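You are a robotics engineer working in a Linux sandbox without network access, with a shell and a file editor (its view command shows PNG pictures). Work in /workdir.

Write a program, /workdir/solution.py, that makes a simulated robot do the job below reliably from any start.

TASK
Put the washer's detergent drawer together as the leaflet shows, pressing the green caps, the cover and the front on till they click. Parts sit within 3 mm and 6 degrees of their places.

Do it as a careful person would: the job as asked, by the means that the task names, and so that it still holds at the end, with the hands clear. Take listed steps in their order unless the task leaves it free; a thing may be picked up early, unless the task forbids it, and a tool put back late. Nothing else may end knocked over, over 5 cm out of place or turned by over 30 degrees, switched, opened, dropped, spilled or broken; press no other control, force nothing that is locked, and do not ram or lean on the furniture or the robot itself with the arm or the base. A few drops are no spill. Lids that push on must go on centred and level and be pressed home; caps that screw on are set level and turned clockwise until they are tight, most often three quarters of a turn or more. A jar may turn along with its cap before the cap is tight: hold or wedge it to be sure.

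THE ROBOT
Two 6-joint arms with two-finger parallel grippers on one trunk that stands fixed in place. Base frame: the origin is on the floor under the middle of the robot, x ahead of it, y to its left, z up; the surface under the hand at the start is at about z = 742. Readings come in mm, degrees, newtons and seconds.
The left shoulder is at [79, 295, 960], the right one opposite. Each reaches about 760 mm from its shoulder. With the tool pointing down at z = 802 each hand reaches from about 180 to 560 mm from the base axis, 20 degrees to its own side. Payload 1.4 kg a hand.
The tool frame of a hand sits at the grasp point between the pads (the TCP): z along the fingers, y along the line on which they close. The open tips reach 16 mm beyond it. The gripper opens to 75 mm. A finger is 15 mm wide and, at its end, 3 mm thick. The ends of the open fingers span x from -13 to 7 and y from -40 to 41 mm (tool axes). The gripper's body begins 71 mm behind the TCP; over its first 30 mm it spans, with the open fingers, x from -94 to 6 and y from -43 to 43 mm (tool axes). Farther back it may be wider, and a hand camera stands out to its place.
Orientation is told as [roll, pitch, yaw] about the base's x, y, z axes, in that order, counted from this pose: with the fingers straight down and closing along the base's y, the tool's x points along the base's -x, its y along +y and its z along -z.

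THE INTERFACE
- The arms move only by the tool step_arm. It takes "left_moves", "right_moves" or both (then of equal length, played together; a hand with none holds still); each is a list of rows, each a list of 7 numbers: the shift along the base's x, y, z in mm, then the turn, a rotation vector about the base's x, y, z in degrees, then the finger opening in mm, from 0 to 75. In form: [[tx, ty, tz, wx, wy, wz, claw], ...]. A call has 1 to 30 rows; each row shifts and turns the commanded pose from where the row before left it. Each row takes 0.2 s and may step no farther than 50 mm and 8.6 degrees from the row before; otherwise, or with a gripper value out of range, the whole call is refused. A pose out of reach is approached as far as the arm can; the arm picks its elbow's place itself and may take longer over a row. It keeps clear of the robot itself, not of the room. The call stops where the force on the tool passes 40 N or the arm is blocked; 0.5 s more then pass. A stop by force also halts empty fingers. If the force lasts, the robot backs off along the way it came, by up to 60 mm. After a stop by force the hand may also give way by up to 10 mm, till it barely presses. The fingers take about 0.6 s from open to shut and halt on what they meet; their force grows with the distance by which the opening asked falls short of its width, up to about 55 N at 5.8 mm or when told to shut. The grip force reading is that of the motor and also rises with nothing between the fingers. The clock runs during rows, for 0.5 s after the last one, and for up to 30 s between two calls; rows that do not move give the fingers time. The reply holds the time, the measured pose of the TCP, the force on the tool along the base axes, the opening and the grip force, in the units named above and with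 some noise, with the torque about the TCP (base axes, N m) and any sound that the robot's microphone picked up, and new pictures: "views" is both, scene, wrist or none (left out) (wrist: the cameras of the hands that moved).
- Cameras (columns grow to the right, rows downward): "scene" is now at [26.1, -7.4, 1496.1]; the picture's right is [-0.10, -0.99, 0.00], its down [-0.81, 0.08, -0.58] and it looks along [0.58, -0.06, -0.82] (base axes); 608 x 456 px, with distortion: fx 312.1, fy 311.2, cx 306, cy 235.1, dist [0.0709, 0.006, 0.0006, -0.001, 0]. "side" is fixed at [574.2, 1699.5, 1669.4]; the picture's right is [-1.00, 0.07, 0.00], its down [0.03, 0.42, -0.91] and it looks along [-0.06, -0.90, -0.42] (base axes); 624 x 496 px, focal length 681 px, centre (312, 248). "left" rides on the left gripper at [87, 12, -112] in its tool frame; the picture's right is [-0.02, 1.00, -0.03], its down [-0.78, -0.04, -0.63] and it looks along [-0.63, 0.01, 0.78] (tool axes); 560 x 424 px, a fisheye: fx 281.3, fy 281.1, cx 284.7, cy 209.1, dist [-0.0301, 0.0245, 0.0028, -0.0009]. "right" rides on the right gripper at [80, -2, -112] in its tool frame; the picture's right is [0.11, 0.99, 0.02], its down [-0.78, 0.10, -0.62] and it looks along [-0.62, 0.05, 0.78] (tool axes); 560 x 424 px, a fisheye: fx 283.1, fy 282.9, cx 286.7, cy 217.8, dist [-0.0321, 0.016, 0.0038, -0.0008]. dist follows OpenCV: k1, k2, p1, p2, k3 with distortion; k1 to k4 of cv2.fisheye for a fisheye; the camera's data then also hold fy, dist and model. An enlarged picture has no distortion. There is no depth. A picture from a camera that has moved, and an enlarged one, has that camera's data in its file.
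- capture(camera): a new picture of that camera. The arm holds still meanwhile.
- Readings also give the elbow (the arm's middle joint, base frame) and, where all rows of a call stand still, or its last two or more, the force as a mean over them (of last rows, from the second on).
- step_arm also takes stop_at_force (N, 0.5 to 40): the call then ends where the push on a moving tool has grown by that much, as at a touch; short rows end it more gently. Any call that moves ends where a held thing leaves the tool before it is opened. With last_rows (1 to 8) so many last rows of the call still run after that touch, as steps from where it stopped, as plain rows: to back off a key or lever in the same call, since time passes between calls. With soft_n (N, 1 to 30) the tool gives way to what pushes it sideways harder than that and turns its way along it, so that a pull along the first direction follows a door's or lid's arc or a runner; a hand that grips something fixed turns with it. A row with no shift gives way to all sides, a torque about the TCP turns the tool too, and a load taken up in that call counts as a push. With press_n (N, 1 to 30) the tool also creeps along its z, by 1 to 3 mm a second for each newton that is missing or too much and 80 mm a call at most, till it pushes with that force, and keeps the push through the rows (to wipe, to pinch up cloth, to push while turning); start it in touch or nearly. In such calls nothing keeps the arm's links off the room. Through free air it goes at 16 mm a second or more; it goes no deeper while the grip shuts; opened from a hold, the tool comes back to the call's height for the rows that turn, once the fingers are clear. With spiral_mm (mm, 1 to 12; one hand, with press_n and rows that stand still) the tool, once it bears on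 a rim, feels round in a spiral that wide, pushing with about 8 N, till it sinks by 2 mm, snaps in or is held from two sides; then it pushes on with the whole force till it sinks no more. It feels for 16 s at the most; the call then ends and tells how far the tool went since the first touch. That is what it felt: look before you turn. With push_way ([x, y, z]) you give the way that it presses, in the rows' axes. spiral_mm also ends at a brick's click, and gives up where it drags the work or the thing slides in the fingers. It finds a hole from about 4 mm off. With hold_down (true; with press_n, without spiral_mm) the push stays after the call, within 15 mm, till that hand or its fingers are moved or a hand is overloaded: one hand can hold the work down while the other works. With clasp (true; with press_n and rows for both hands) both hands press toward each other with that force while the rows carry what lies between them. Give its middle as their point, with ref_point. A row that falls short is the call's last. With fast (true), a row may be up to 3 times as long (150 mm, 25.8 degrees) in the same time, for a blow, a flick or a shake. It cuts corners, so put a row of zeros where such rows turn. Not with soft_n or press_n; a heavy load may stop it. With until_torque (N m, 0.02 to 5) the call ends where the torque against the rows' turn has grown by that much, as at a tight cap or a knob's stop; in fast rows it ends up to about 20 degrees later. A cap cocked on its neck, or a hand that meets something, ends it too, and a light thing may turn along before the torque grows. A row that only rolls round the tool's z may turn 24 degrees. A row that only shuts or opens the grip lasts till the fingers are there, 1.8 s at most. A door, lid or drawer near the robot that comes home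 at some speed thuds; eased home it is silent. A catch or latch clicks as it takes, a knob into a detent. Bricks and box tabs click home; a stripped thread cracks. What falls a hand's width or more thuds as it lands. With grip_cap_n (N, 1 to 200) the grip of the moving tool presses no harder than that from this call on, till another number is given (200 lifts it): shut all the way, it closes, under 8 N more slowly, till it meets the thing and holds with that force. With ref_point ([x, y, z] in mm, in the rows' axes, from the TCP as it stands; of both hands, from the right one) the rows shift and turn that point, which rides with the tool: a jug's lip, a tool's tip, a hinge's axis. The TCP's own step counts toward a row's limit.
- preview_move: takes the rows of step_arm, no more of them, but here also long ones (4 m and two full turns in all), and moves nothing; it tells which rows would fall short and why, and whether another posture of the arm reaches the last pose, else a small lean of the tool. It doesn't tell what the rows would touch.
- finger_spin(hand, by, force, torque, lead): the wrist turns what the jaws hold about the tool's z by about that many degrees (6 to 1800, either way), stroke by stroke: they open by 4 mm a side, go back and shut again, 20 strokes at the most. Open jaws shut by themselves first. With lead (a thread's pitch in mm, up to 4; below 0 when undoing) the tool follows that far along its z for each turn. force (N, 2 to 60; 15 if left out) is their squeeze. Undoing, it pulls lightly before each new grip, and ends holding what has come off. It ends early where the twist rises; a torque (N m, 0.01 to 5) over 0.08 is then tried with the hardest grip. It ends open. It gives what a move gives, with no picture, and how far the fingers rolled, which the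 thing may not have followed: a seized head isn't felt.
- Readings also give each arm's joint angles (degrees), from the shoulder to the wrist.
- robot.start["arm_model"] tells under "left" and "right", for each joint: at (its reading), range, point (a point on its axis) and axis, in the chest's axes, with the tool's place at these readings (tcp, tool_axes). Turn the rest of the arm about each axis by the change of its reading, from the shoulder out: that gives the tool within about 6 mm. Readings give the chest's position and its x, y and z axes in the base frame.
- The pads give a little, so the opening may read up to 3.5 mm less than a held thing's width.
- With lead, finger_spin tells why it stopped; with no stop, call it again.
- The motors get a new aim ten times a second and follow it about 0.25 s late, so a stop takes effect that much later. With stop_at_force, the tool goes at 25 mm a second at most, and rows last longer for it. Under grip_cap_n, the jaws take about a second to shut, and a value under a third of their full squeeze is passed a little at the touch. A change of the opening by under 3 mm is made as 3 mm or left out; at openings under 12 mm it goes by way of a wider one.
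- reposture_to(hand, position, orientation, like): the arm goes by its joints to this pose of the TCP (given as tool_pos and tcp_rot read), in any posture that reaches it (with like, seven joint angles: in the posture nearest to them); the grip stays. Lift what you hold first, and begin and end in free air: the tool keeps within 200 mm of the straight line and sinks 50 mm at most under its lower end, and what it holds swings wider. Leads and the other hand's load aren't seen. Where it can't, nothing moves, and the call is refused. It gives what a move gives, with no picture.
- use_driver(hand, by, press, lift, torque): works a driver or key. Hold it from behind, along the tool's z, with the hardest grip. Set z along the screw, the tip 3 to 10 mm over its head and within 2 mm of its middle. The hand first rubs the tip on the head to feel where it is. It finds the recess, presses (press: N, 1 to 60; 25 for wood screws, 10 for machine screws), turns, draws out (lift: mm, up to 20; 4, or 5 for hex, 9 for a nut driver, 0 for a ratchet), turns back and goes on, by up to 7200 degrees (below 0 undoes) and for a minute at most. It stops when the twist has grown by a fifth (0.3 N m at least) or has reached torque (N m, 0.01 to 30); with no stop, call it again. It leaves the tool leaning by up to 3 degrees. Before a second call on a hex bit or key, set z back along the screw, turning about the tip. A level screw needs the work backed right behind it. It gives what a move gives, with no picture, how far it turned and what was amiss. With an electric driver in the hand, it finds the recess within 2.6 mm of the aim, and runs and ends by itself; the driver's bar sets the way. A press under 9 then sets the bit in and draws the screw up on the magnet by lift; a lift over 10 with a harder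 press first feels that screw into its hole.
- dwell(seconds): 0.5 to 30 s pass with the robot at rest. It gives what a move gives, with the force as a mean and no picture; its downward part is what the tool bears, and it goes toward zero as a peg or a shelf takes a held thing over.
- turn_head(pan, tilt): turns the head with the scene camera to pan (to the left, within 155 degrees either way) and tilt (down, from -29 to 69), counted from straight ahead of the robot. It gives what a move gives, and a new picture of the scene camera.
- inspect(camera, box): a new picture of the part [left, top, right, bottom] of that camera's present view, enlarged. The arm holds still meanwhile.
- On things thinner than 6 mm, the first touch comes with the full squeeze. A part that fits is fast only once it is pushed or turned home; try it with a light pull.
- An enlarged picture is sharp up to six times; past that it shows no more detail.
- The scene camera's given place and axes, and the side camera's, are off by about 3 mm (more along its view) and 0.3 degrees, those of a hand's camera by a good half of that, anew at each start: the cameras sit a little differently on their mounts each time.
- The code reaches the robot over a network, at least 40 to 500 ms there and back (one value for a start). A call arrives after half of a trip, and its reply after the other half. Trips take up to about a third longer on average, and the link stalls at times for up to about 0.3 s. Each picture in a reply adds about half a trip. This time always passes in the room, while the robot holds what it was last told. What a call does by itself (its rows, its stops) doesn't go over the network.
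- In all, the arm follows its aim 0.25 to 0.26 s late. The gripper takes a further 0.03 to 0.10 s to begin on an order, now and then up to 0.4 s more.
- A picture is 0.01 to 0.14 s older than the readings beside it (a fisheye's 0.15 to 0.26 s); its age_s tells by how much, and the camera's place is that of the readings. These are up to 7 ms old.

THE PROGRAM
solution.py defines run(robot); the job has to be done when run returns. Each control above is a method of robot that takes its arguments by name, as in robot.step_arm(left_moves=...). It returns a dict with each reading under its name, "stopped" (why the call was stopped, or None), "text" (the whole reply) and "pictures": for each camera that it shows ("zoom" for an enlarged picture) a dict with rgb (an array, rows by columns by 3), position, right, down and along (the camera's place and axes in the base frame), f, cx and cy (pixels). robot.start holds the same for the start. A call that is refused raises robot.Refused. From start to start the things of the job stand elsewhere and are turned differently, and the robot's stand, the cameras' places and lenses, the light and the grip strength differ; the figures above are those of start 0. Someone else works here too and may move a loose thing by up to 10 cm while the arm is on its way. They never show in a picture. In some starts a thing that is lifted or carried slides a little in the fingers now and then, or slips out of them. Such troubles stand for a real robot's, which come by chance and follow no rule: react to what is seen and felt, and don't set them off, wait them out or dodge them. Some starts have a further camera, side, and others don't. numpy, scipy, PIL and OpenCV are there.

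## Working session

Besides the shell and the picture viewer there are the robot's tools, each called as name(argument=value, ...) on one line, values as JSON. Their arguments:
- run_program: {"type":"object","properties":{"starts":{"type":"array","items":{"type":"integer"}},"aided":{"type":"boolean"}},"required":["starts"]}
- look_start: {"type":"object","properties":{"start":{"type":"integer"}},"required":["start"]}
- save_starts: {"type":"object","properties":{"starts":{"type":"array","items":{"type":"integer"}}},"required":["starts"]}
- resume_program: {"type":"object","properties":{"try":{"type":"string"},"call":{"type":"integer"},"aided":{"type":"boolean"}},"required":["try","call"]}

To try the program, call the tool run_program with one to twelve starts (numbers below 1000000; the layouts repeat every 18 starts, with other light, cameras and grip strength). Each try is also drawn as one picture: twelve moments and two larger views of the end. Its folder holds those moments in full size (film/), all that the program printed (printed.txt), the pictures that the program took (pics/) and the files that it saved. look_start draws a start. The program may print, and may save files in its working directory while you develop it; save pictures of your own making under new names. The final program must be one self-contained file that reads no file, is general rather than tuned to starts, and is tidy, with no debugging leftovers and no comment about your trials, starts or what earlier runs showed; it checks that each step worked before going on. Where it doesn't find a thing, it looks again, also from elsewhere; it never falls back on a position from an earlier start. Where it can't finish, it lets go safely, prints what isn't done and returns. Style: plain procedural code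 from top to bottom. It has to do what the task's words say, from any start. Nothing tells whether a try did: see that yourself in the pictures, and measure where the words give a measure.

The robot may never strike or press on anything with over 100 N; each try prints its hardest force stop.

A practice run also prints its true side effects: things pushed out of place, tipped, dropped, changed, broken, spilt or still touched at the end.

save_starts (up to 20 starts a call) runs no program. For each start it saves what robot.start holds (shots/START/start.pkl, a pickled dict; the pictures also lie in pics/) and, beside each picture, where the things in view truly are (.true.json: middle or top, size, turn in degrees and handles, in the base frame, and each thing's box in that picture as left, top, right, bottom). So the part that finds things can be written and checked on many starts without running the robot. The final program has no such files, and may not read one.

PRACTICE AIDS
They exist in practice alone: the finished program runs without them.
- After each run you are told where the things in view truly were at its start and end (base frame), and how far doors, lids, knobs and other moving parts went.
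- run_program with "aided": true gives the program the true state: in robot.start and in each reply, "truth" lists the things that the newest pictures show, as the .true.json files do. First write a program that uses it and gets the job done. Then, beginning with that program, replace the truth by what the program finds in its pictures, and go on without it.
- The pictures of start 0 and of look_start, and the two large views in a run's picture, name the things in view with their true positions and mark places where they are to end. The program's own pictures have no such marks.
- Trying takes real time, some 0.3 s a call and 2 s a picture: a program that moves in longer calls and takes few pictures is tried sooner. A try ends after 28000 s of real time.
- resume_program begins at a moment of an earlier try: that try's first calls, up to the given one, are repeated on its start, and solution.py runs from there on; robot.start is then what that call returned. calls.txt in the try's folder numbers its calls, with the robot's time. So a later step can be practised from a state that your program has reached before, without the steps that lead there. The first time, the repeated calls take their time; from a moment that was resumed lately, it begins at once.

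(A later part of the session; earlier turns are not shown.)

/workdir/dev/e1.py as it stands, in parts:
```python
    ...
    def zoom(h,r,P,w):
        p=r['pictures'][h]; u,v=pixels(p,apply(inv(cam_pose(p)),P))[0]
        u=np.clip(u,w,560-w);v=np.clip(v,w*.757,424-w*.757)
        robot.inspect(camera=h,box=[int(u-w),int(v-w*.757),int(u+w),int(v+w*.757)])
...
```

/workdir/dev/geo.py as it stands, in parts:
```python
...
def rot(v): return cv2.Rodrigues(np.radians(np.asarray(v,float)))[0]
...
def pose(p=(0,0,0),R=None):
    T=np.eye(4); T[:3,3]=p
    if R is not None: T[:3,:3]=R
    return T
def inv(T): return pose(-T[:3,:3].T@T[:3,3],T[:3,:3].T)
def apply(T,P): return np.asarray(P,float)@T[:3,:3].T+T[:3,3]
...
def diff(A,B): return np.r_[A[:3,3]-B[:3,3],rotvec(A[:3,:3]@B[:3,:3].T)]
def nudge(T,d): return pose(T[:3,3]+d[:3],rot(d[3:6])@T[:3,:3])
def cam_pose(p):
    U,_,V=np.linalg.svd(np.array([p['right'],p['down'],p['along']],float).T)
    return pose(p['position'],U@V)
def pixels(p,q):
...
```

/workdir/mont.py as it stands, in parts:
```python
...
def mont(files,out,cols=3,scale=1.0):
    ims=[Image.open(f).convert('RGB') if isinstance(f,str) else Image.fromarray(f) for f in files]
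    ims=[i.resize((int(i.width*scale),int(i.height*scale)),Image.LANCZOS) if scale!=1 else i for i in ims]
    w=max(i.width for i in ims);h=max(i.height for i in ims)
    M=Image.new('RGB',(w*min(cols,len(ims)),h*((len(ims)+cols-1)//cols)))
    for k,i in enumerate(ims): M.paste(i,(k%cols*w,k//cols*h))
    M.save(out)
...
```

View /workdir/pics/a.png

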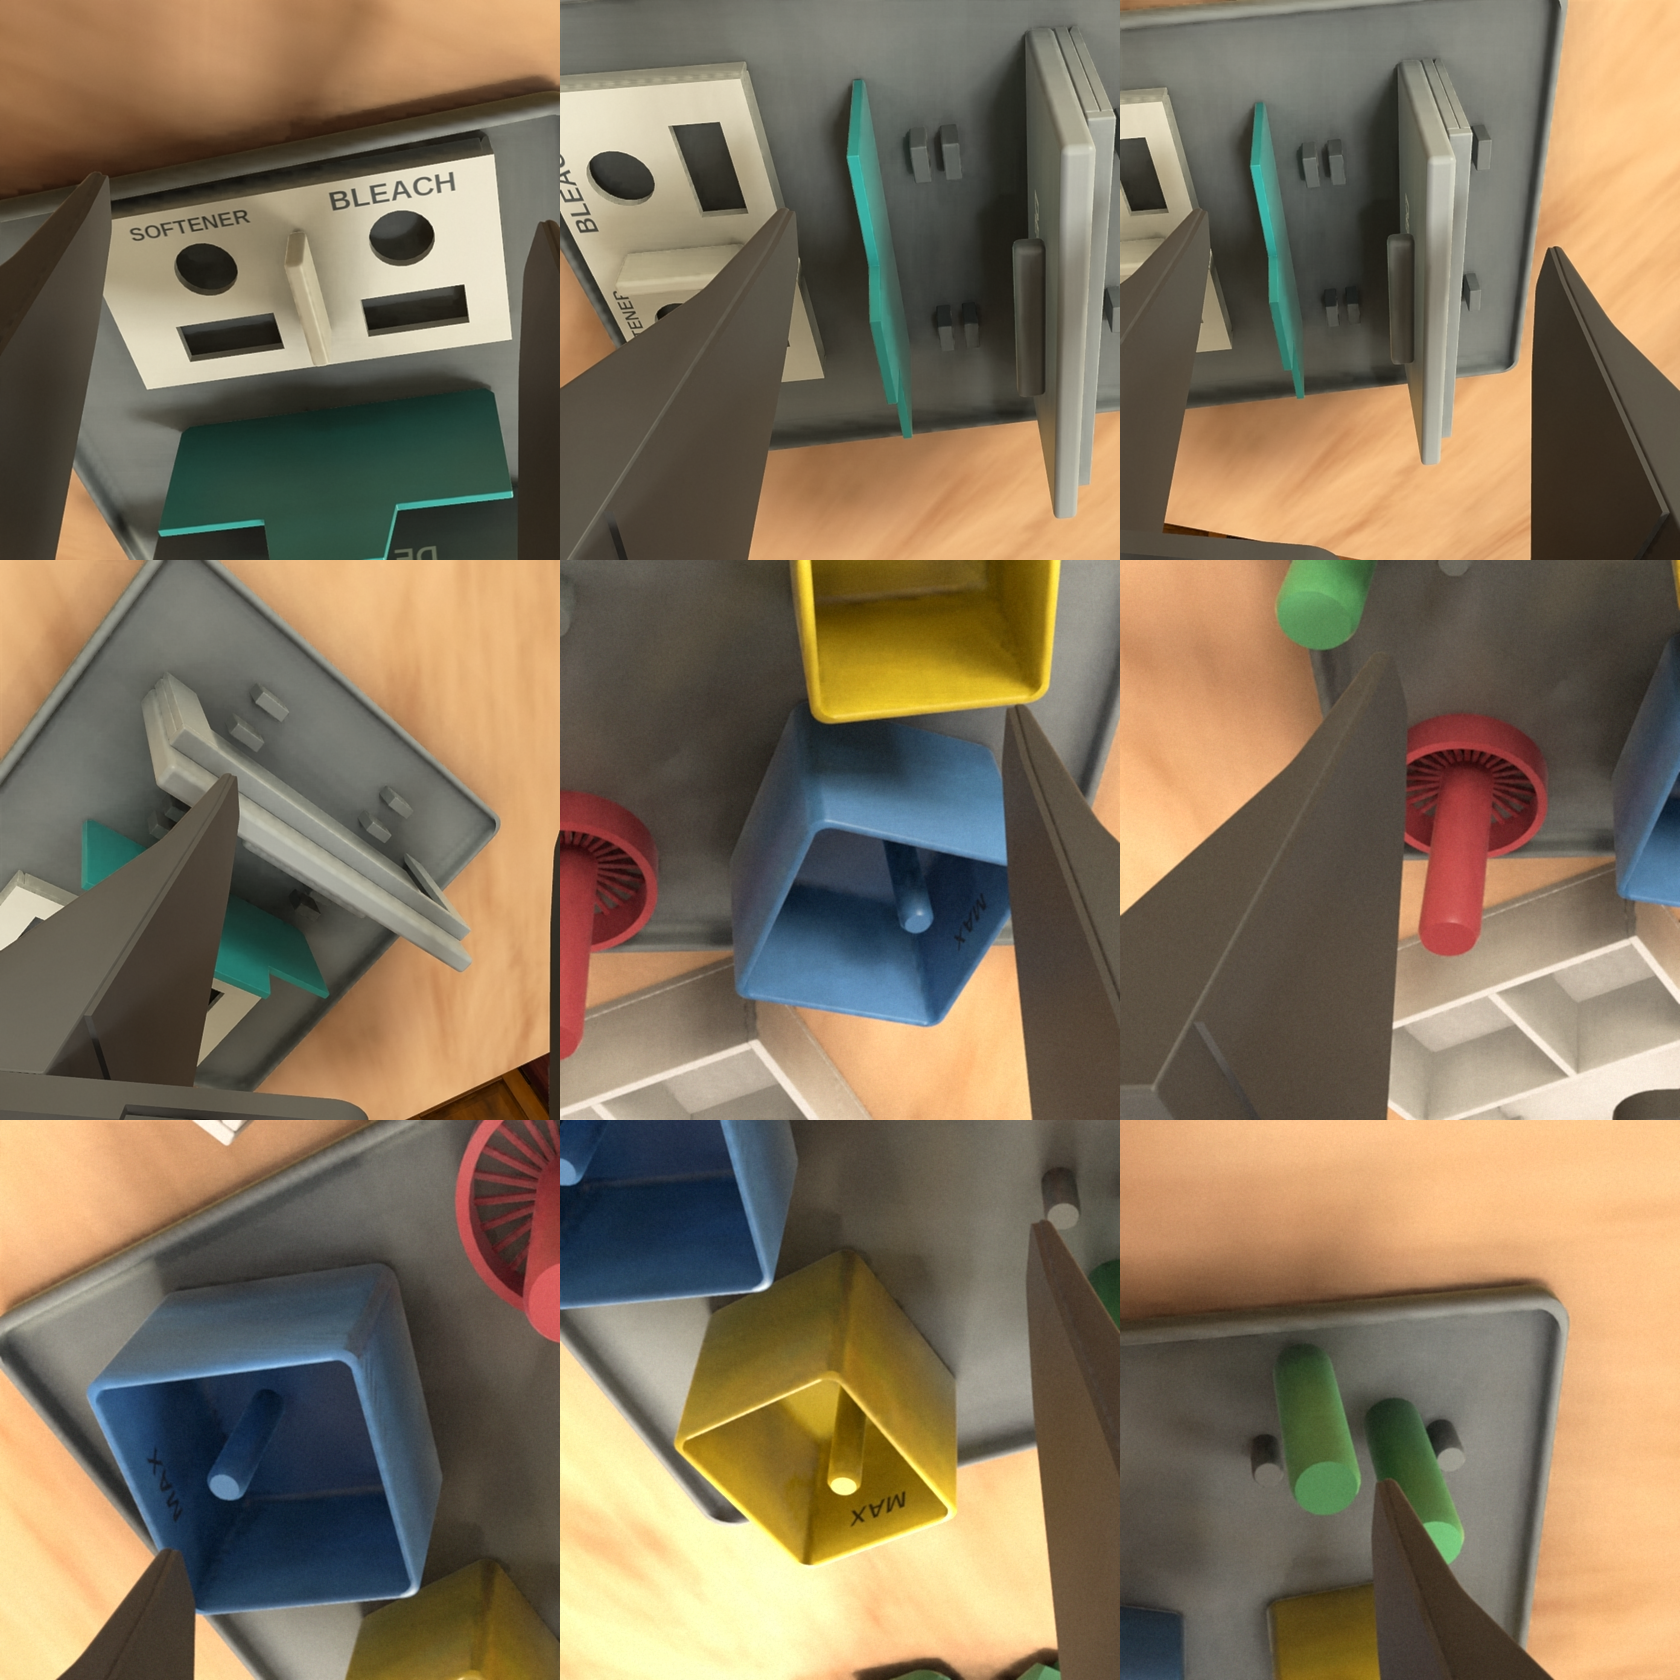

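```bash
cd /workdir && cat > dev/data.py <<'EOF'
import json,glob,numpy as np
from PIL import Image
NAMES={'detergent drawer shell':'shell','softener cup':'blue','bleach cup':'yellow','liquid gate':'gate','powder sieve':'sieve','siphon cap':'cap','cup cover':'cover','drawer front':'front','grey cup tray':'cuptray','grey panel tray':'paneltray'}
def load(f):
    p=json.load(open(f[:-3]+'json')); p['rgb']=np.array(Image.open(f).convert('RGB'))
    for k in('position','right','down','along','dist'):
        if k in p: p[k]=np.array(p[k])
    return p
def truth(s):
    th={}
    for f in glob.glob(f'/workdir/shots/{s%18}/pics/*.true.json'):
        for t in json.load(open(f))['things']:
            if t['name'] in NAMES: th[(NAMES[t['name']],tuple(t['centre']))]=t
    out={}
    for k in sorted(th): out[k[0] if k[0] not in out else k[0]+'2']=th[k]
    return out
EOF
python3 -c "
import sys;sys.path.insert(0,'dev')
from geo import *;from data import *
from scipy.optimize import least_squares
np.set_printoptions(precision=1,suppress=True,linewidth=200)
N=['shell','blue','yellow','gate','sieve','cap','cover','front','paneltray']
A=np.array([np.concatenate([truth(s)[n]['size'] for n in N]) for s in range(18)])
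f=lambda x: np.r_[((np.outer(x[:18],x[18:])-A).ravel()*2)**5,(x[18+9]-104)*100]
x=least_squares(f,np.r_[A[:,1]/177,A.mean(0)/A[:,1].mean()*177]).x
print(x[:18].round(4).tolist()); print(dict(zip(N,x[18:].reshape(-1,3).round(2).tolist())),np.abs(np.outer(x[:18],x[18:])-A).max())
np.save('dev/scales.npy',x[:18])
s=x[0];t=truth(0)
def un(f,n,off,pts):
    p=load(f);C=cam_pose(p);T=pose(t[n]['centre'][:2]+[t[n]['foot_top_z'][0]],rot([0,0,t[n]['yaw']]));M=inv(T)@C
    for u,v,z in pts:
        d=M[:3,:3]@[((u-off[0])/1.3-p['cx'])/p['f'],((v-off[1])/1.3-p['cy'])/p['f'],1];print(n,u,v,(M[:3,3]+d*(z*s-M[2,3])/d[2])/s)
un('runs/003_start0/pics/007_zoom.png','shell',(790,0),[(889,332,35),(1061,546,35),(1031,258,35),(1207,458,35),(1033,222,48.5),(1210,428,48.5),(1281,73,48.5),(1488,283,48.5),(974,423,35),(1099,354,35),(1160,165,42),(1176,155,42),(1165,242,2.5),(1312,253,17),(1312,283,2.5),(899,388,0),(1478,362,0)])
un('runs/003_start0/pics/008_zoom.png','cover',(0,590),[(555,893,10),(686,990,10),(497,1160,10),(366,1054,10),(590,1001,10),(497,1084,10),(541,929,10),(574,955,10),(526,994,10),(450,1009,10),(481,1033,10),(433,1077,10),(401,1051,10),(496,973,26),(571,1036,26)])
"
```

```text
[1.0115, 1.03, 0.9999, 0.987, 1.0115, 0.9812, 0.997, 1.0226, 1.019, 0.975, 1.03, 0.9925, 1.03, 1.0153, 1.03, 0.9894, 1.013, 1.0067]
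{'shell': [124.29, 176.9, 48.61], 'blue': [55.59, 52.74, 44.74], 'yellow': [44.93, 52.74, 44.74], 'gate': [104.0, 2.98, 60.23], 'sieve': [44.74, 44.74, 58.33], 'cap': [14.57, 14.57, 54.02], 'cover': [110.89, 59.32, 26.29], 'front': [138.05, 23.11, 64.23], 'paneltray': [174.96, 194.42, 15.58]} 0.4902364302393849
shell 889 332 [56.6 89.6 35. ]
shell 1061 546 [-51.9  88.5  35. ]
shell 1031 258 [54.6 30.9 35. ]
shell 1207 458 [-52.3  28.9  35. ]
shell 1033 222 [58.7 26.3 48.5]
shell 1210 428 [-50.1  26.   48.5]
shell 1281 73 [ 63.4 -88.   48.5]
shell 1488 283 [-58.  -88.9  48.5]
shell 974 423 [ 6.5 85.8 35. ]
shell 1099 354 [ 5.2 34.6 35. ]
shell 1160 165 [ 58.  -28.6  42. ]
shell 1176 155 [ 58.4 -36.1  42. ]
shell 1165 242 [ 52.8 -26.2   2.5]
shell 1312 253 [  7.4 -61.5  17. ]
shell 1312 283 [  4.6 -59.9   2.5]
shell 899 388 [56.5 90.1  0. ]
shell 1478 362 [-58.7 -88.9   0. ]
cover 555 893 [-56.5 -31.3  10. ]
cover 686 990 [-55.8  28.1  10. ]
cover 497 1160 [54.  27.3 10. ]
cover 366 1054 [ 53.3 -31.8  10. ]
cover 590 1001 [-25.7   7.7  10. ]
cover 497 1084 [28.6  7.6 10. ]
cover 541 929 [-38.9 -24.4  10. ]
cover 574 955 [-38.3  -8.9  10. ]
cover 526 994 [-10.8  -9.8  10. ]
cover 450 1009 [ 15.2 -24.1  10. ]
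cover 481 1033 [15.2 -9.9 10. ]
cover 433 1077 [43.2 -9.5 10. ]
cover 401 1051 [ 42.9 -24.2  10. ]
cover 496 973 [  2.1 -18.5  26. ]
cover 571 1036 [ 4.4 16.2 26. ]
```

```bash
cd /workdir && cat > dev/vis.py <<'EOF'
from geo import *
from scipy.spatial import ConvexHull
def box(xs,ys,zs): return np.array([(x,y,z) for x in xs for y in ys for z in zs],float)
def plate(half,ys): return np.array([(s*x,y,z) for x,z in half for s in(-1,1) for y in ys],float)
def lathe(x,y,profile,n=24):
    a=np.arange(n)*2*np.pi/n
    return np.vstack([np.c_[x+r*np.cos(a),y+r*np.sin(a),np.full(n,z)] for r,z in profile])
def tube(hx,hy,radius,profile,n):
    ring=[(sx*(hx-radius),sy*(hy-radius),np.pi/2*(k+i/n)) for k,(sx,sy) in enumerate(((1,1),(-1,1),(-1,-1),(1,-1))) for i in range(n+(hx>radius))]
    cuts=[[(x+(radius+d)*np.cos(a),y+(radius+d)*np.sin(a),z) for d,z in profile] for x,y,a in ring]
    return [np.array(cuts[i-1]+cuts[i]) for i in range(len(cuts))]
def depth_in(m,P):
    return np.maximum.reduceat(P@m['planes'][:,:3].T+m['planes'][:,3],m['first'],axis=1).min(1)
def build(solids,step=2.0):
    planes,first,rows,src=[],[],[],[];base=0
    for V in solids:
        hull=ConvexHull(V); first.append(sum(map(len,planes))); planes.append(np.unique(hull.equations.round(6),axis=0))
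        for f,tri in enumerate(hull.simplices):
            for k,g in enumerate(hull.neighbors[f]):
                n1,n2=hull.equations[f,:3],hull.equations[g,:3]
                if g<f or n1@n2>0.9999: continue
                i,j=np.delete(tri,k); d=V[j]-V[i]; L=np.linalg.norm(d); n=max(1,round(L/step))
                for t in (np.arange(n)+.5)/n:
                    rows.append(np.r_[V[i]+t*d,d/L,n1,n2,min(1,L/step)]); src.append((base+i,base+j,t))
        base+=len(V)
    m=dict(planes=np.vstack(planes),first=np.array(first),corners=np.vstack(solids))
    E=np.array(rows);P,n1,n2=E[:,:3],E[:,6:9],E[:,9:12]
    u=(n1-n2)/np.linalg.norm(n1-n2,axis=1)[:,None]; w=(n1+n2)/np.linalg.norm(n1+n2,axis=1)[:,None]
    c=np.sum(n1*n2,1)[:,None]
    a=n1-c*n2;a/=np.linalg.norm(a,axis=1)[:,None]; b=n2-c*n1;b/=np.linalg.norm(b,axis=1)[:,None]
    keep=(depth_in(m,P+.02*a-.001*n2)>0)&(depth_in(m,P+.02*b-.001*n1)>0)
    m['edges']=E[keep]; m['src']=np.array(src)[keep]
    return m
def hidden(m,P,eye):
    N=m['planes']; a=(P@N[:,:3].T+N[:,3]).astype(np.float32); b=(eye@N[:,:3].T+N[:,3]).astype(np.float32)
    d=a-b; d[np.abs(d)<1e-6]=1e-6; t=a/d
    t0=np.maximum.reduceat(np.where(d>0,t,0),m['first'],axis=1); t1=np.minimum.reduceat(np.where(d<0,t,1),m['first'],axis=1)
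    return ((np.minimum(t1,1)-np.maximum(t0,0))*np.linalg.norm(P-eye,axis=1)[:,None]>0.02).any(1)
def features(p):
    if 'F' not in p:
        L=np.log(cv2.GaussianBlur(p['rgb'].astype(np.float32),(0,0),0.7)+60)
        p['F']=L@np.array([[1/3,1,.5],[1/3,-1,.5],[1/3,0,-1]],np.float32)
    return p['F']
def visible(p,m,M,s,others=()):
    E=m['edges']; eye=inv(M)[:3,3]/s; v=eye-E[:,:3]
    f1=np.sum(v*E[:,6:9],1)>0; f2=np.sum(v*E[:,9:12],1)>0
    ok=(f1!=f2)|(f1&f2&(np.sum(E[:,6:9]*E[:,9:12],1)<0.65))
    q=apply(M,E[:,:3]*s); uv=pixels(p,q); h,w=p['rgb'].shape[:2]
    ok&=(q[:,2]>10)&(uv[:,0]>3)&(uv[:,0]<w-4)&(uv[:,1]>3)&(uv[:,1]<h-4)
    i=np.flatnonzero(ok); i=i[~hidden(m,E[i,:3],eye)]
    for m2,M2,s2 in others:
        I=inv(M2); i=i[~hidden(m2,apply(I,q[i])/s2,I[:3,3]/s2)]
    return i,(f1!=f2)[i],f1[i]
def normals(p,q,t):
    uv=pixels(p,q); D=np.stack([(pixels(p,q+e*.01)-uv)*100 for e in np.eye(3)],2)
    tt=np.einsum('nij,nj->ni',D,t); tt/=np.linalg.norm(tt,axis=1)[:,None]+1e-9
    n=np.c_[-tt[:,1],tt[:,0]]
    return uv,n,np.einsum('ni,nij->nj',n,D)
def profiles(p,uv,n,R):
    o=np.arange(-R-1,R+1.01,.5); F=features(p); acc=0
    for k in(-1.5,0,1.5):
        xy=(uv[:,None]-.5+n[:,None]*o[None,:,None]+k*(n[:,::-1]*[1,-1])[:,None]).astype(np.float32)
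        acc=acc+cv2.remap(F,xy,None,cv2.INTER_CUBIC,borderMode=cv2.BORDER_REPLICATE)/3
    G=acc[:,2:]-acc[:,:-2]; g=np.linalg.norm(G,axis=2)
    a,b,c=g[:,:-2],g[:,1:-1],g[:,2:]
    peak=(b>a)&(b>=c)
    where=o[2:-2]+.25*(a-c)/np.minimum(a-2*b+c,-1e-9)*peak
    return where,peak*b*b/(b*b+.025**2),G[:,1:-1,0]
def measure(p,m,M,s,R,up,others=()):
    i,sil,f1=visible(p,m,M,s,others); E=m['edges'][i]
    if len(i)<5: return None
    q=apply(M,E[:,:3]*s); uv,n,A=normals(p,q,E[:,3:6]@M[:3,:3].T)
    where,st,sg=profiles(p,uv,n,R)
    dn=(E[:,6:9]-E[:,9:12])@M[:3,:3].T
    pol=np.sign(np.sum(dn*A,1))*np.sign(dn@up)*(np.abs(dn@up)>.3)*~sil
    st=st*(sg*pol[:,None]>=0)
    arm=q-M[:3,3]
    J=np.c_[A,np.radians(np.cross(arm,A)),np.sum(A*arm,1)/100]
    return dict(i=i,uv=uv,n=n,A=A,J=J,where=where,st=st*E[:,12:13],w=E[:,12],sil=sil)
def nearest(z,pred,sig):
    L=z['st']*np.exp(-.5*((z['where']-pred[:,None])/sig)**2); k=L.argmax(1); r=np.arange(len(k))
    return z['where'][r,k],L[r,k]
def search(z,C,rng=np.random.default_rng(0)):
    k=rng.permutation(len(z['J']))[:300]; J=z['J'][k].astype(np.float32); st=z['st'][k].astype(np.float32); n=st.shape[1]
    Ci=np.linalg.inv(C); X=rng.multivariate_normal(np.zeros(7),C,3000); X[0]=0; row=(np.arange(len(k))*n)[None]
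    spread=np.sqrt(np.mean(np.sum((J@C)*J,1))); H=J.T.astype(float)@J/len(J)
    for sig in np.geomspace(max(spread/4,1),.7,9):
        prof=np.minimum(cv2.GaussianBlur(st,(int(sig*6)*2+1,1),sig*2)*sig*5,cv2.dilate(st,np.ones((1,int(sig*4)*2+1)))); prof[:,[0,-1]]=0
        idx=np.clip((X.astype(np.float32)@J.T*2+n/2).astype(np.int32),0,n-1)
        sc=prof.ravel()[idx+row].mean(1)-.002*np.sum((X@Ci)*X,1)
        best=X[np.argsort(-sc)[:40]]
        X=np.vstack([best,np.repeat(best,30,0)+rng.multivariate_normal(np.zeros(7),np.linalg.inv(H*4/sig**2+Ci*4),1200)])
    return best[0]
def fit1(p,m,M,s,C,up,others=(),glob=True):
    z=measure(p,m,M,s,2,up,others)
    if z is None: return M,0,None
    M0=M
    for rnd in range(2 if glob else 0):
        Cr=C/(1,9)[rnd]
        R=int(min(70,3+2.5*np.sqrt(np.mean(np.sum((z['J']@Cr)*z['J'],1))))); z=measure(p,m,M,s,R,up,others)
        if z is None: return M,0,None
        M=nudge(M,search(z,Cr))
    Ci=np.linalg.inv(C)
    for sig in(2,1.2):
        z=measure(p,m,M,s,5,up,others); x=np.zeros(7)
        if z is None: return M,0,None
        for it in range(5):
            d,w=nearest(z,z['J']@x,sig); Jw=z['J'].T*w*.3
            x=np.linalg.solve(Jw@z['J']+Ci,Jw@d-Ci@np.r_[diff(M,M0),0])
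        M=nudge(M,x)
    return M,w.sum()/z['w'].sum(),z
def draw(p,m,M,s,im=None,k=2,others=(),col=(255,0,255)):
    if im is None: im=cv2.resize(p['rgb'],None,fx=k,fy=k,interpolation=cv2.INTER_CUBIC)
    i,_,_=visible(p,m,M,s,others)
    for u,v in pixels(p,apply(M,m['edges'][i,:3]*s)): cv2.circle(im,(int(u*k),int(v*k)),1,col,-1)
    return im
def crop(p,m,M,s,im,k=2,size=600):
    uv=pixels(p,apply(M,m['corners']*s))*k; c=(uv.max(0)+uv.min(0))/2; w=min((uv.max(0)-uv.min(0)).max()/2*1.08,im.shape[1]*.6); g=size/2/w
    return cv2.warpAffine(im,np.array([[g,0,size/2-g*c[0]],[0,g,size/2-g*c[1]]]),(size,size),flags=cv2.INTER_AREA)
EOF
cat > dev/models.py <<'EOF'
from vis import *
import json,os
PAR=dict(
shell=dict(W=54.5,t=2.4,H=48.6,Hs=48.6,Hb=35,yb=88.45,yf=-88.45,tf=3,Wf=62.15,cf=2.5,cz=2.5,yd=30,td=2.4,ys=30,xd=5.3,tx=2.4,yr=-28,g=2.3,tr=2.2,xr=47.5,Hr=42,cr=1,yp=-57,rp=3.7,Hp=20,rp2=2.8),
blue=dict(hx=27.8,hy=26.37,H=44.74,t=1.7,r=3,py=8,px=0,rp=3.7,Hp=40,rp2=2.7,cb=1,cz=2,tp=0),
yellow=dict(hx=22.46,hy=26.37,H=44.74,t=1.7,r=3,py=8,px=0,rp=3.7,Hp=40,rp2=2.7,cb=1,cz=2,tp=0),
cap=dict(r=7.29,H=54.02,rt=6,ct=2,rb=6.9,cb=.8),
sieve=dict(R=22.37,t=2,h=10,r=7,H=58.33,rt=6,ct=1.5),
gate=dict(hx=52,t=1.49,H=60.23,Hs=46,x1=19,x2=16,cx=2,cz=3),
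cover=dict(hx=55.45,hy=29.66,h=10,H=26.29,x1=-24.5,x2=29.5,yh=8.5,rh=9,wx=13.6,w0=-22.5,w1=-8,xh=2.5,th=2.5,y0=-17.5,y1=17.5),
front=dict(hx=69.02,y0=-11.55,y1=-2.5,y2=4.5,y3=11.55,H=64.23,Hb=56,Hu=51,xc=57,hw=29,z0=38,z1=45,zc=0,xo=68.5,c=.8))
def bevel(xs,ys,zs,c):
    sh=lambda v:(min(v)+c,max(v)-c)
    return np.vstack([box(xs,sh(ys),sh(zs)),box(sh(xs),ys,sh(zs)),box(sh(xs),sh(ys),zs)])
def shell(W,t,H,Hs,Hb,yb,yf,tf,Wf,cf,cz,yd,td,ys,xd,tx,yr,g,tr,xr,Hr,cr,yp,rp,Hp,rp2):
    S=[box((-W,W),(yf+tf,yb),(0,2.4)),plate([(Wf,0),(Wf,H-cz),(Wf-cf,H)],(yf,yf+tf)),box((-W,W),(yb-t,yb),(0,Hb)),box((-W,W),(yd,yd+td),(0,Hb)),box((xd-tx/2,xd+tx/2),(yd,yb),(0,Hb)),lathe(0,yp,[(rp,2),(rp,Hp-1.5),(rp2,Hp)])]
    for s in(-1,1):
        S+=[box((s*W,s*(W-t)),(yf+tf,ys),(0,Hs)),box((s*W,s*(W-t)),(ys,yb),(0,Hb))]
        for k in(-1,1): S+=[np.vstack([box((s*xr,s*(W-t)),(yr+k*g,yr+k*(g+tr)),(2,Hr-2.5)),box((s*xr,s*(W-t)),(yr+k*(g+cr),yr+k*(g+tr)),(Hr,))])]
    return S
def blue(hx,hy,H,t,r,py,px,rp,Hp,rp2,cb,cz,tp):
    return tube(hx,hy,r,[(-cb,0),(-tp,cz),(0,H-.4),(-.4,H),(.4-t,H),(-t,H-.4),(-t-tp-.5*(cb>t-.1)-max(0,cb-t),0)],3)+[box((2.5-hx,hx-2.5),(2.5-hy,hy-2.5),(0,2)),lathe(px,py,[(rp,1),(rp,Hp-2),(rp2,Hp)])]
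yellow=blue
def cap(r,H,rt,ct,rb,cb): return [lathe(0,0,[(rb,0),(r,cb),(r,H-ct),(rt,H)],32)]
def sieve(R,t,h,r,H,rt,ct): return tube(R,R,R,[(0,0),(0,h),(-t,h),(-t,0)],10)+[lathe(0,0,[(R-1,0),(R-1,2)]),lathe(0,0,[(r,1),(r,H-ct),(rt,H)],32)]
def gate(hx,t,H,Hs,x1,x2,cx,cz): return [plate([(hx-cx,0),(hx,cz),(hx,Hs)],(-t,t)),plate([(x1,Hs),(x2,H)],(-t,t))]
def cover(hx,hy,h,H,x1,x2,yh,rh,wx,w0,w1,xh,th,y0,y1):
    S=[box((-hx,hx),(-hy,hy),(0,h)),bevel((xh-th,xh+th),(y0,y1),(h-2,H),.6)]
    for x in(x1,x2): S+=[lathe(x,yh,[(rh,h),(rh,h+.05)]),box((x-wx,x+wx),(w0,w1),(h,h+.05))]
    return S
def front(hx,y0,y1,y2,y3,H,Hb,Hu,xc,hw,z0,z1,zc,xo,c):
    return [bevel((-hx,hx),(y1,y2),(0,H),c),bevel((-hw,hw),(y0,y1+2),(z0,z1),1),box((-xo,xo),(y2-1,y3),(Hu,Hb))]+[box((s*xc,s*xo),(y2-1,y3),(zc,Hb)) for s in(-1,1)]
if os.path.exists('/workdir/dev/par.json'):
    for k,v in json.load(open('/workdir/dev/par.json')).items(): PAR[k].update({a:b for a,b in v.items() if a in PAR[k]})
def model(n,step=2.): return build(globals()[n](**PAR[n]),step)
EOF
cat > dev/cal.py <<'EOF'
import sys,pickle,os;sys.path.insert(0,'/workdir/dev');sys.path.insert(0,'/workdir')
import models
from models import *;from data import *;from mont import mont
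np.set_printoptions(precision=2,suppress=True,linewidth=200)
SC=np.load('dev/scales.npy')
def tpose(t): return pose(t['centre'][:2]+[t['foot_top_z'][0]],rot([0,0,t['yaw']]))
def cov(C,sd):
    B=np.eye(7);B[:3,:3]=B[3:6,3:6]=C[:3,:3].T; return B@np.diag(np.array(sd,float)**2)@B.T
def views(n):
    m=model(n);V=[]
    for st in range(18,30):
        f=f'runs/004_start{st}/pics/00{3 if n=="shell" else 5 if n in("gate","cover","front") else 4}_zoom.png'
        V.append((f,tpose(truth(st)[n]),SC[st%18],[5,5,3,.4,.4,1,.001]))
    for f in sorted(glob.glob('runs/005_start0/pics/*zoom.png')):
        T=tpose(truth(0)[n]) if n!='shell' else pose([544,11,742],rot([0,0,31]))
        V.append((f,T,SC[0],[7,7,5,2,2,2,.001]))
    out=[]
    for f,T,s,sd in V:
        p=load(f);C=cam_pose(p);M=inv(C)@T
        u,v=pixels(p,apply(M,[0,0,20]))[0]
        if not(40<u<520 and 40<v<520): continue
        M2,q,z=max((fit1(p,m,M,s,cov(C,sd),C[2,:3]) for k in range(2)),key=lambda a:a[1])
        out.append([f,M2,s,q,M,cov(C,sd)])
    print(n,[(o[0][-18:-9].replace('/pics/','/'),round(o[3],2).item()) for o in out])
    return out
def refine(n,V,fixed,qmin,its=5,sig0=2.5):
    P=PAR[n];keys=list(P);pics=[load(v[0]) for v in V];P0=dict(P)
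    for it in range(its):
        sig=np.geomspace(sig0,1.,its)[it]
        m=model(n);fn=getattr(models,n);V0=np.vstack(fn(**P));i,j,t=m['src'].T;i=i.astype(int);j=j.astype(int)
        D=[]
        for k in keys:
            d=(np.vstack(fn(**{**P,k:P[k]+.001}))-V0)*1000;D.append(d[i]*(1-t[:,None])+d[j]*t[:,None])
        D=np.stack(D,2);H=np.diag([1e6 if k in fixed else 3. for k in keys]);g=H@np.array([P0[k]-P[k] for k in keys])
        for v,p in zip(V,pics):
            if v[3]<qmin: continue
            C=cam_pose(p);v[1],q,z=fit1(p,m,v[1],v[2],v[5],C[2,:3],glob=False)
            if it==its-1:v[3]=q
            z=measure(p,m,v[1],v[2],7,C[2,:3]);d,w=nearest(z,np.zeros(len(z['J'])),sig)
            J=np.c_[z['J'][:,:6],np.einsum('ni,nik->nk',z['A']@v[1][:3,:3]*v[2],D[z['i']])];A=(J.T*w)@J;b=(J.T*w)@d
            Ci=np.linalg.inv(v[5][:6,:6]);A[:6,:6]+=Ci;b[:6]-=Ci@diff(v[1],v[4])
            K=A[6:,:6]@np.linalg.inv(A[:6,:6]);H+=A[6:,6:]-K@A[:6,6:];g+=b[6:]-K@b[:6]
        x=np.linalg.solve(H,g)
        for k,d in zip(keys,x):P[k]=round(float(P[k]+d),3)
    print(n,{k:round(v,2) for k,v in P.items()},np.array([v[3] for v in V]))
    json.dump(PAR,open('dev/par.json','w'));pickle.dump(V,open(f'dev/views_{n}.pkl','wb'))
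def show(n,V,idx,size=600):
    m=model(n);out=[]
    for k in idx:
        v=V[k];p=load(v[0]);out.append(crop(p,m,v[1],v[2],draw(p,m,v[1],v[2],k=3),3,size))
    return out
EOF
cat > dev/c1.py <<'EOF'
from cal import *
ims=[]
for n in PAR:
    V=views(n);pickle.dump(V,open(f'dev/views_{n}.pkl','wb'))
    ims+=show(n,V,[12+int(np.argmax([v[3] for v in V[12:]]))]+[0]*(n=='shell'),520)
mont(ims,'pics/a.png',3)
EOF
time OMP_NUM_THREADS=1 python3 dev/c1.py
```

```text
shell [('/003', 0.77), ('/003', 0.81), ('/003', 0.79), ('/003', 0.72), ('/003', 0.77), ('/003', 0.75), ('/003', 0.7), ('/003', 0.72), ('/003', 0.7), ('/003', 0.72), ('/003', 0.81), ('/003', 0.8), ('/077', 0.46), ('/079', 0.72), ('/081', 0.64), ('/083', 0.59), ('/085', 0.58), ('/087', 0.72), ('/122', 0.44)]
blue [('/004', 0.66), ('/004', 0.64), ('/004', 0.65), ('/004', 0.64), ('/004', 0.67), ('/004', 0.66), ('/004', 0.65), ('/004', 0.64), ('/004', 0.65), ('/004', 0.65), ('/004', 0.69), ('/004', 0.7), ('/077', 0.28), ('/079', 0.48), ('/083', 0.28), ('/087', 0.46), ('/114', 0.61), ('/116', 0.58), ('/120', 0.44), ('/126', 0.54)]
yellow [('/004', 0.67), ('/004', 0.66), ('/004', 0.62), ('/004', 0.63), ('/004', 0.74), ('/004', 0.67), ('/004', 0.64), ('/004', 0.67), ('/004', 0.66), ('/004', 0.68), ('/004', 0.65), ('/004', 0.65), ('/087', 0.46), ('/115', 0.39), ('/121', 0.58), ('/127', 0.53)]
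cap [('/004', 0.84), ('/004', 0.82), ('/004', 0.82), ('/004', 0.84), ('/004', 0.87), ('/004', 0.85), ('/004', 0.84), ('/004', 0.85), ('/004', 0.79), ('/004', 0.87), ('/004', 0.84), ('/004', 0.9), ('/117', 0.71), ('/123', 0.37), ('/129', 0.73)]
sieve [('/004', 0.64), ('/004', 0.64), ('/004', 0.61), ('/004', 0.6), ('/004', 0.66), ('/004', 0.62), ('/004', 0.58), ('/004', 0.61), ('/004', 0.62), ('/004', 0.64), ('/004', 0.62), ('/004', 0.64), ('/079', 0.65), ('/087', 0.71), ('/114', 0.52), ('/116', 0.44), ('/122', 0.39), ('/128', 0.49)]
gate [('/005', 0.78), ('/005', 0.73), ('/005', 0.77), ('/005', 0.74), ('/005', 0.77), ('/005', 0.75), ('/005', 0.71), ('/005', 0.77), ('/005', 0.76), ('/005', 0.74), ('/005', 0.76), ('/005', 0.67), ('/090', 0.79), ('/091', 0.76), ('/092', 0.78), ('/095', 0.76), ('/096', 0.77), ('/097', 0.78), ('/100', 0.76), ('/101', 0.76), ('/102', 0.78), ('/104', 0.54), ('/105', 0.57), ('/106', 0.57), ('/108', 0.43), ('/109', 0.47), ('/111', 0.48)]
cover [('/005', 0.71), ('/005', 0.66), ('/005', 0.67), ('/005', 0.77), ('/005', 0.7), ('/005', 0.69), ('/005', 0.65), ('/005', 0.6), ('/005', 0.76), ('/005', 0.72), ('/005', 0.69), ('/005', 0.72), ('/090', 0.51), ('/091', 0.5), ('/092', 0.58), ('/095', 0.67), ('/096', 0.58), ('/100', 0.55), ('/101', 0.5), ('/104', 0.32), ('/105', 0.31), ('/106', 0.23), ('/108', 0.32), ('/109', 0.3), ('/111', 0.32)]
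front [('/005', 0.62), ('/005', 0.78), ('/005', 0.68), ('/005', 0.74), ('/005', 0.74), ('/005', 0.64), ('/005', 0.61), ('/005', 0.69), ('/005', 0.8), ('/005', 0.68), ('/005', 0.7), ('/005', 0.61), ('/081', 0.23), ('/091', 0.49), ('/092', 0.5), ('/096', 0.51), ('/097', 0.54), ('/101', 0.73), ('/102', 0.74), ('/105', 0.64), ('/106', 0.61), ('/109', 0.61), ('/111', 0.61)]
real	0m32.325s
user	0m30.302s
sys	0m2.214s
```

View /workdir/pics/a.png

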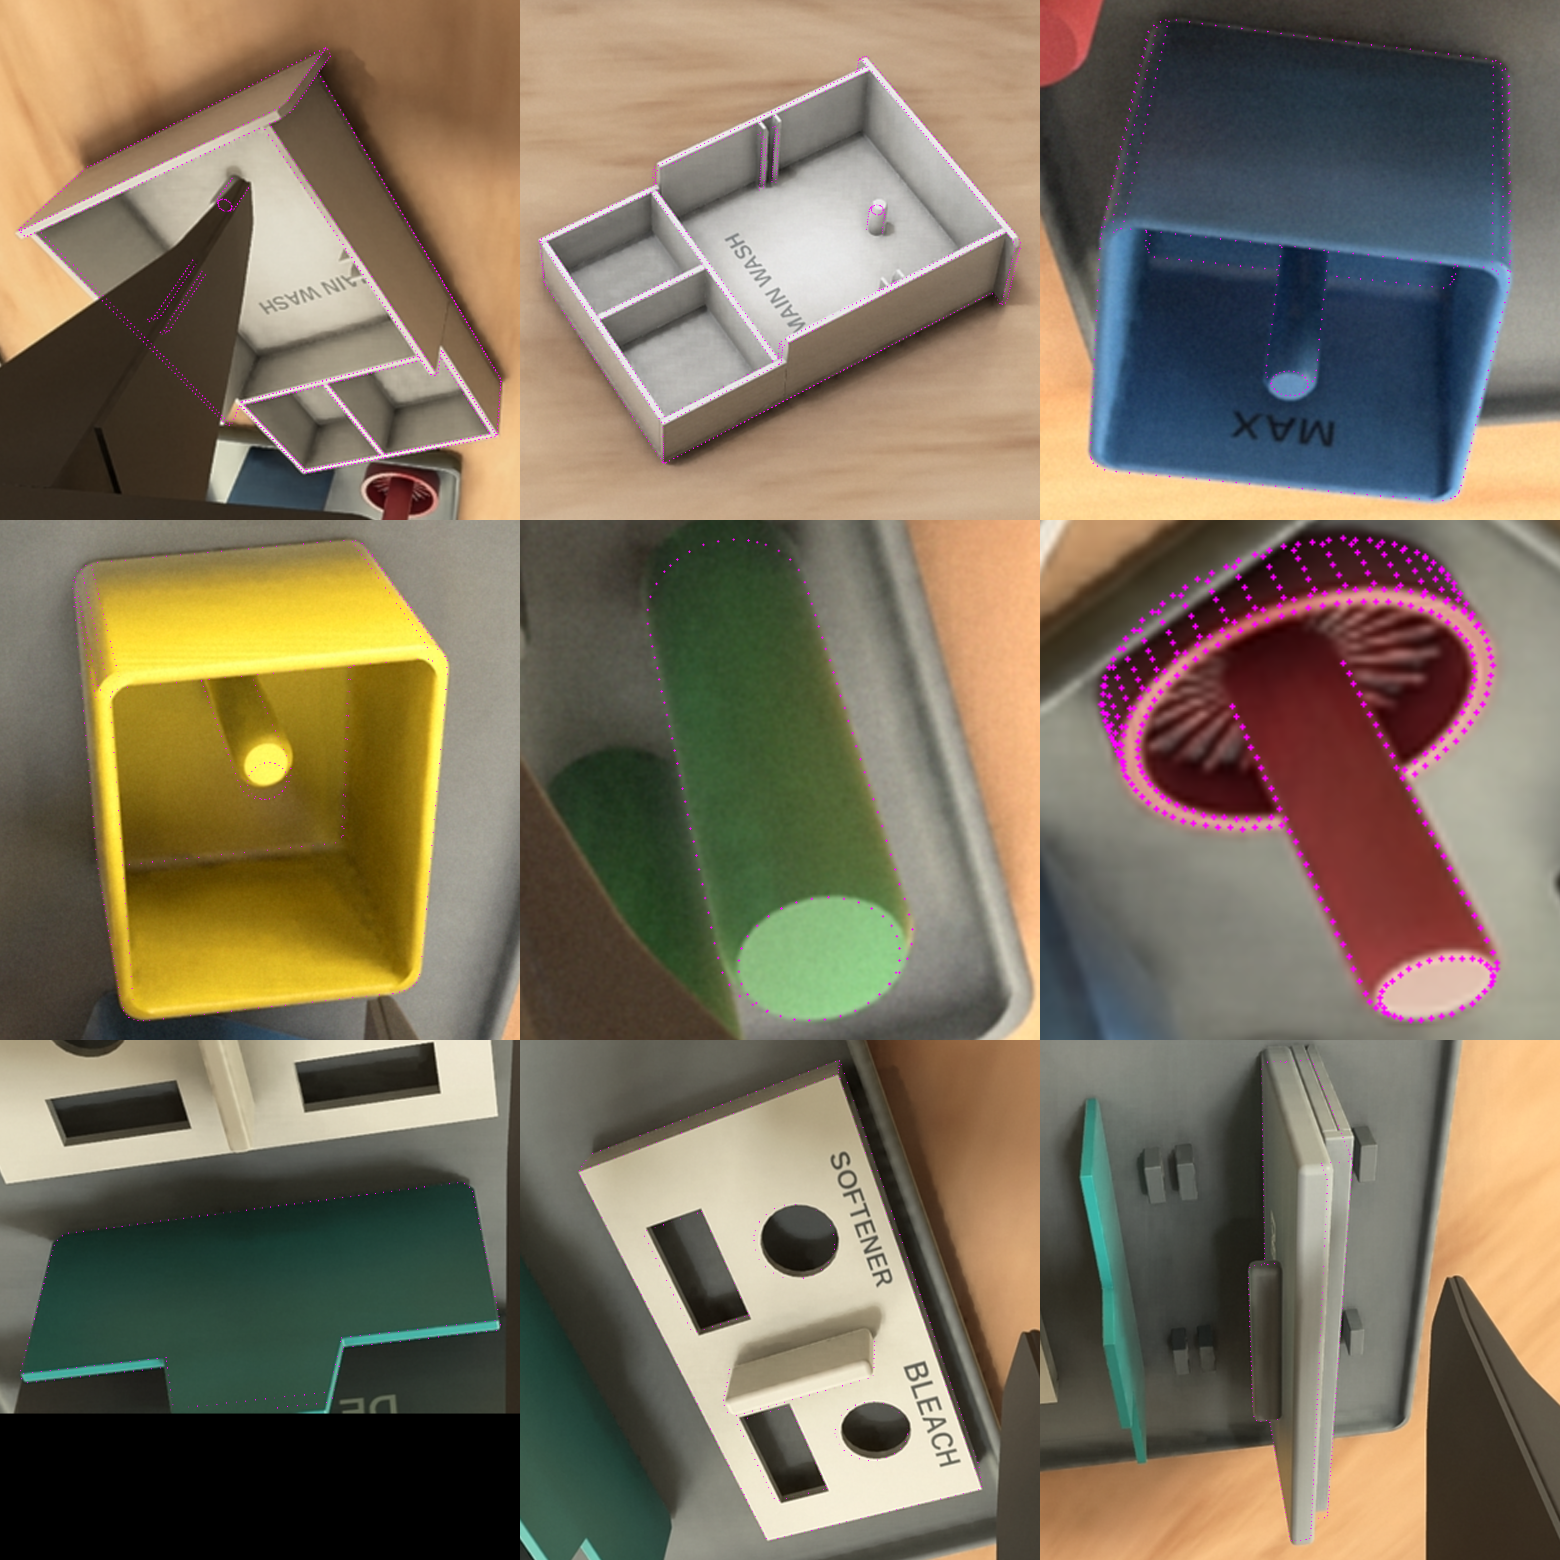

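```bash
cd /workdir && python3 - <<'EOF'
s=open('dev/vis.py').read()
s=s.replace("keep=(depth_in(m,P+.02*a-.001*n2)>0)&(depth_in(m,P+.02*b-.001*n1)>0)","keep=np.all([depth_in(m,P+k*e)>0 for e in(.02*a-.001*n2,.02*b-.001*n1) for k in(1,-1)],0)")
s=s.replace("min(1,L/step)])","min(1,L/step),1 if np.ptp(V[:,2])>.1 else -1])")
s=s.replace("(np.abs(dn@up)>.3)*~sil","(np.abs(dn@up)>.3)*~sil*E[:,13]")
s+='''
def view(p,items,size=600,focus=None,pad=1.08):
    m,M,s=items[0]
    uv=pixels(p,apply(M,(m['corners'] if focus is None else np.array(focus))*s)); c=(uv.max(0)+uv.min(0))/2; w=min((uv.max(0)-uv.min(0)).max()/2*pad,p['rgb'].shape[1]*.55); g=size/2/w
    im=cv2.warpAffine(p['rgb'],np.array([[g,0,size/2-g*(c[0]-.5)-.5],[0,g,size/2-g*(c[1]-.5)-.5]]),(size,size),flags=cv2.INTER_CUBIC)
    for k,(m,M,s) in enumerate(items):
        i,_,_=visible(p,m,M,s,items[:k]+items[k+1:])
        if len(i)==0: continue
        for u,v in (pixels(p,apply(M,m['edges'][i,:3]*s))-c)*g+size/2:
            u,v=int(round(u)),int(round(v))
            if 0<u<size and 0<v<size: im[v-1:v+1,u-1:u+1]=[(255,0,255),(0,255,255),(255,255,0),(255,0,0)][k%4]
    return im
'''
open('dev/vis.py','w').write(s)
s=open('dev/cal.py').read()
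s=s.replace("crop(p,m,v[1],v[2],draw(p,m,v[1],v[2],k=3),3,size)","view(p,[(m,v[1],v[2])],size)")
s=s.replace("        if not(40<u<520","        if f[-12:-9] in('108','109','111') or (n not in('shell',) and '077'<=f[-12:-9]<='087'): continue\n        if not(40<u<520")
open('dev/cal.py','w').write(s)
s=open('dev/models.py').read()
s=s.replace("Hp=20,","Hp=24,").replace("Hs=46,x1","Hs=44,x1").replace("Hp=40","Hp=39")
open('dev/models.py','w').write(s)
EOF
cat > dev/c2.py <<'EOF'
from cal import *
ims=[]
FIX=dict(shell=['yb','yf'],blue=['H','px'],yellow=['H','px'],cap=['H'],sieve=['H'],gate=['hx'],cover=['hx'],front=['hx','y0'])
for n in sys.argv[1:] or PAR:
    for rep in range(2):
        V=views(n) 
        refine(n,V,FIX[n],.7*np.median([v[3] for v in V[:12]]),sig0=(3,2)[rep])
    ims+=show(n,V,[12+int(np.argmax([v[3] for v in V[12:]]))]+[0]*(n=='shell'),520)
mont(ims,'pics/a.png',3)
EOF
time OMP_NUM_THREADS=1 python3 dev/c2.py | grep -v "\[('/" | awk 'NR%2==0'
```

```text
shell {'W': 55.36, 't': 2.97, 'H': 47.96, 'Hs': 48.02, 'Hb': 32.46, 'yb': 88.45, 'yf': -88.45, 'tf': 3.04, 'Wf': 61.96, 'cf': 2.14, 'cz': 4.0, 'yd': 29.19, 'td': 3.03, 'ys': 27.18, 'xd': 5.36, 'tx': 2.99, 'yr': -29.04, 'g': 1.68, 'tr': 3.32, 'xr': 47.71, 'Hr': 39.78, 'cr': -0.1, 'yp': -58.24, 'rp': 3.73, 'Hp': 22.93, 'rp2': 2.95} [0.9  0.88 0.92 0.88 0.87 0.91 0.88 0.84 0.86 0.85 0.9  0.89 0.53 0.81 0.78 0.66 0.65 0.84 0.54]
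blue {'hx': 27.77, 'hy': 26.28, 'H': 44.74, 't': 1.83, 'r': 3.94, 'py': 9.79, 'px': 0.0, 'rp': 3.71, 'Hp': 38.98, 'rp2': 3.1, 'cb': 0.94, 'cz': 1.52, 'tp': 0.21} [0.85 0.88 0.85 0.9  0.91 0.83 0.84 0.89 0.88 0.9  0.87 0.9  0.81 0.79 0.72 0.76]
yellow {'hx': 22.37, 'hy': 26.39, 'H': 44.74, 't': 1.85, 'r': 3.95, 'py': 9.63, 'px': -0.0, 'rp': 3.69, 'Hp': 39.01, 'rp2': 3.15, 'cb': 1.12, 'cz': 0.93, 'tp': 0.28} [0.92 0.89 0.86 0.84 0.88 0.88 0.89 0.83 0.81 0.88 0.9  0.86 0.48 0.8  0.8 ]
cap {'r': 7.06, 'H': 54.02, 'rt': 6.38, 'ct': 1.96, 'rb': 7.1, 'cb': 0.82} [0.89 0.94 0.9  0.93 0.93 0.95 0.95 0.93 0.85 0.95 0.91 0.93 0.79 0.35 0.81]
sieve {'R': 22.55, 't': 2.74, 'h': 11.43, 'r': 7.38, 'H': 58.33, 'rt': 6.49, 'ct': 2.23} [0.92 0.9  0.92 0.93 0.95 0.95 0.91 0.92 0.93 0.94 0.94 0.92 0.82 0.84 0.7  0.88]
gate {'hx': 52.0, 't': 1.47, 'H': 60.13, 'Hs': 42.55, 'x1': 19.44, 'x2': 15.58, 'cx': 2.46, 'cz': 2.95} [0.94 0.91 0.92 0.94 0.95 0.96 0.94 0.94 0.94 0.93 0.91 0.86 0.95 0.95 0.96 0.87 0.86 0.86 0.8  0.81 0.81 0.58 0.61 0.61]
cover {'hx': 55.45, 'hy': 29.79, 'h': 10.28, 'H': 25.81, 'x1': -24.25, 'x2': 29.67, 'yh': 9.73, 'rh': 8.51, 'wx': 14.3, 'w0': -21.18, 'w1': -7.95, 'xh': 2.96, 'th': 2.15, 'y0': -17.24, 'y1': 17.16} [0.93 0.89 0.91 0.94 0.92 0.91 0.9  0.84 0.89 0.93 0.92 0.88 0.85 0.87 0.9  0.94 0.93 0.67 0.63 0.34 0.33 0.25]
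front {'hx': 69.02, 'y0': -11.55, 'y1': -2.54, 'y2': 5.3, 'y3': 12.0, 'H': 65.51, 'Hb': 52.15, 'Hu': 52.03, 'xc': 56.2, 'hw': 28.75, 'z0': 39.65, 'z1': 45.18, 'zc': 1.09, 'xo': 68.02, 'c': 2.01} [0.86 0.77 0.73 0.76 0.76 0.73 0.75 0.74 0.81 0.82 0.76 0.77 0.48 0.5  0.53 0.56 0.82 0.82 0.76 0.75]
real	1m14.613s
user	1m11.256s
sys	0m3.866s
```

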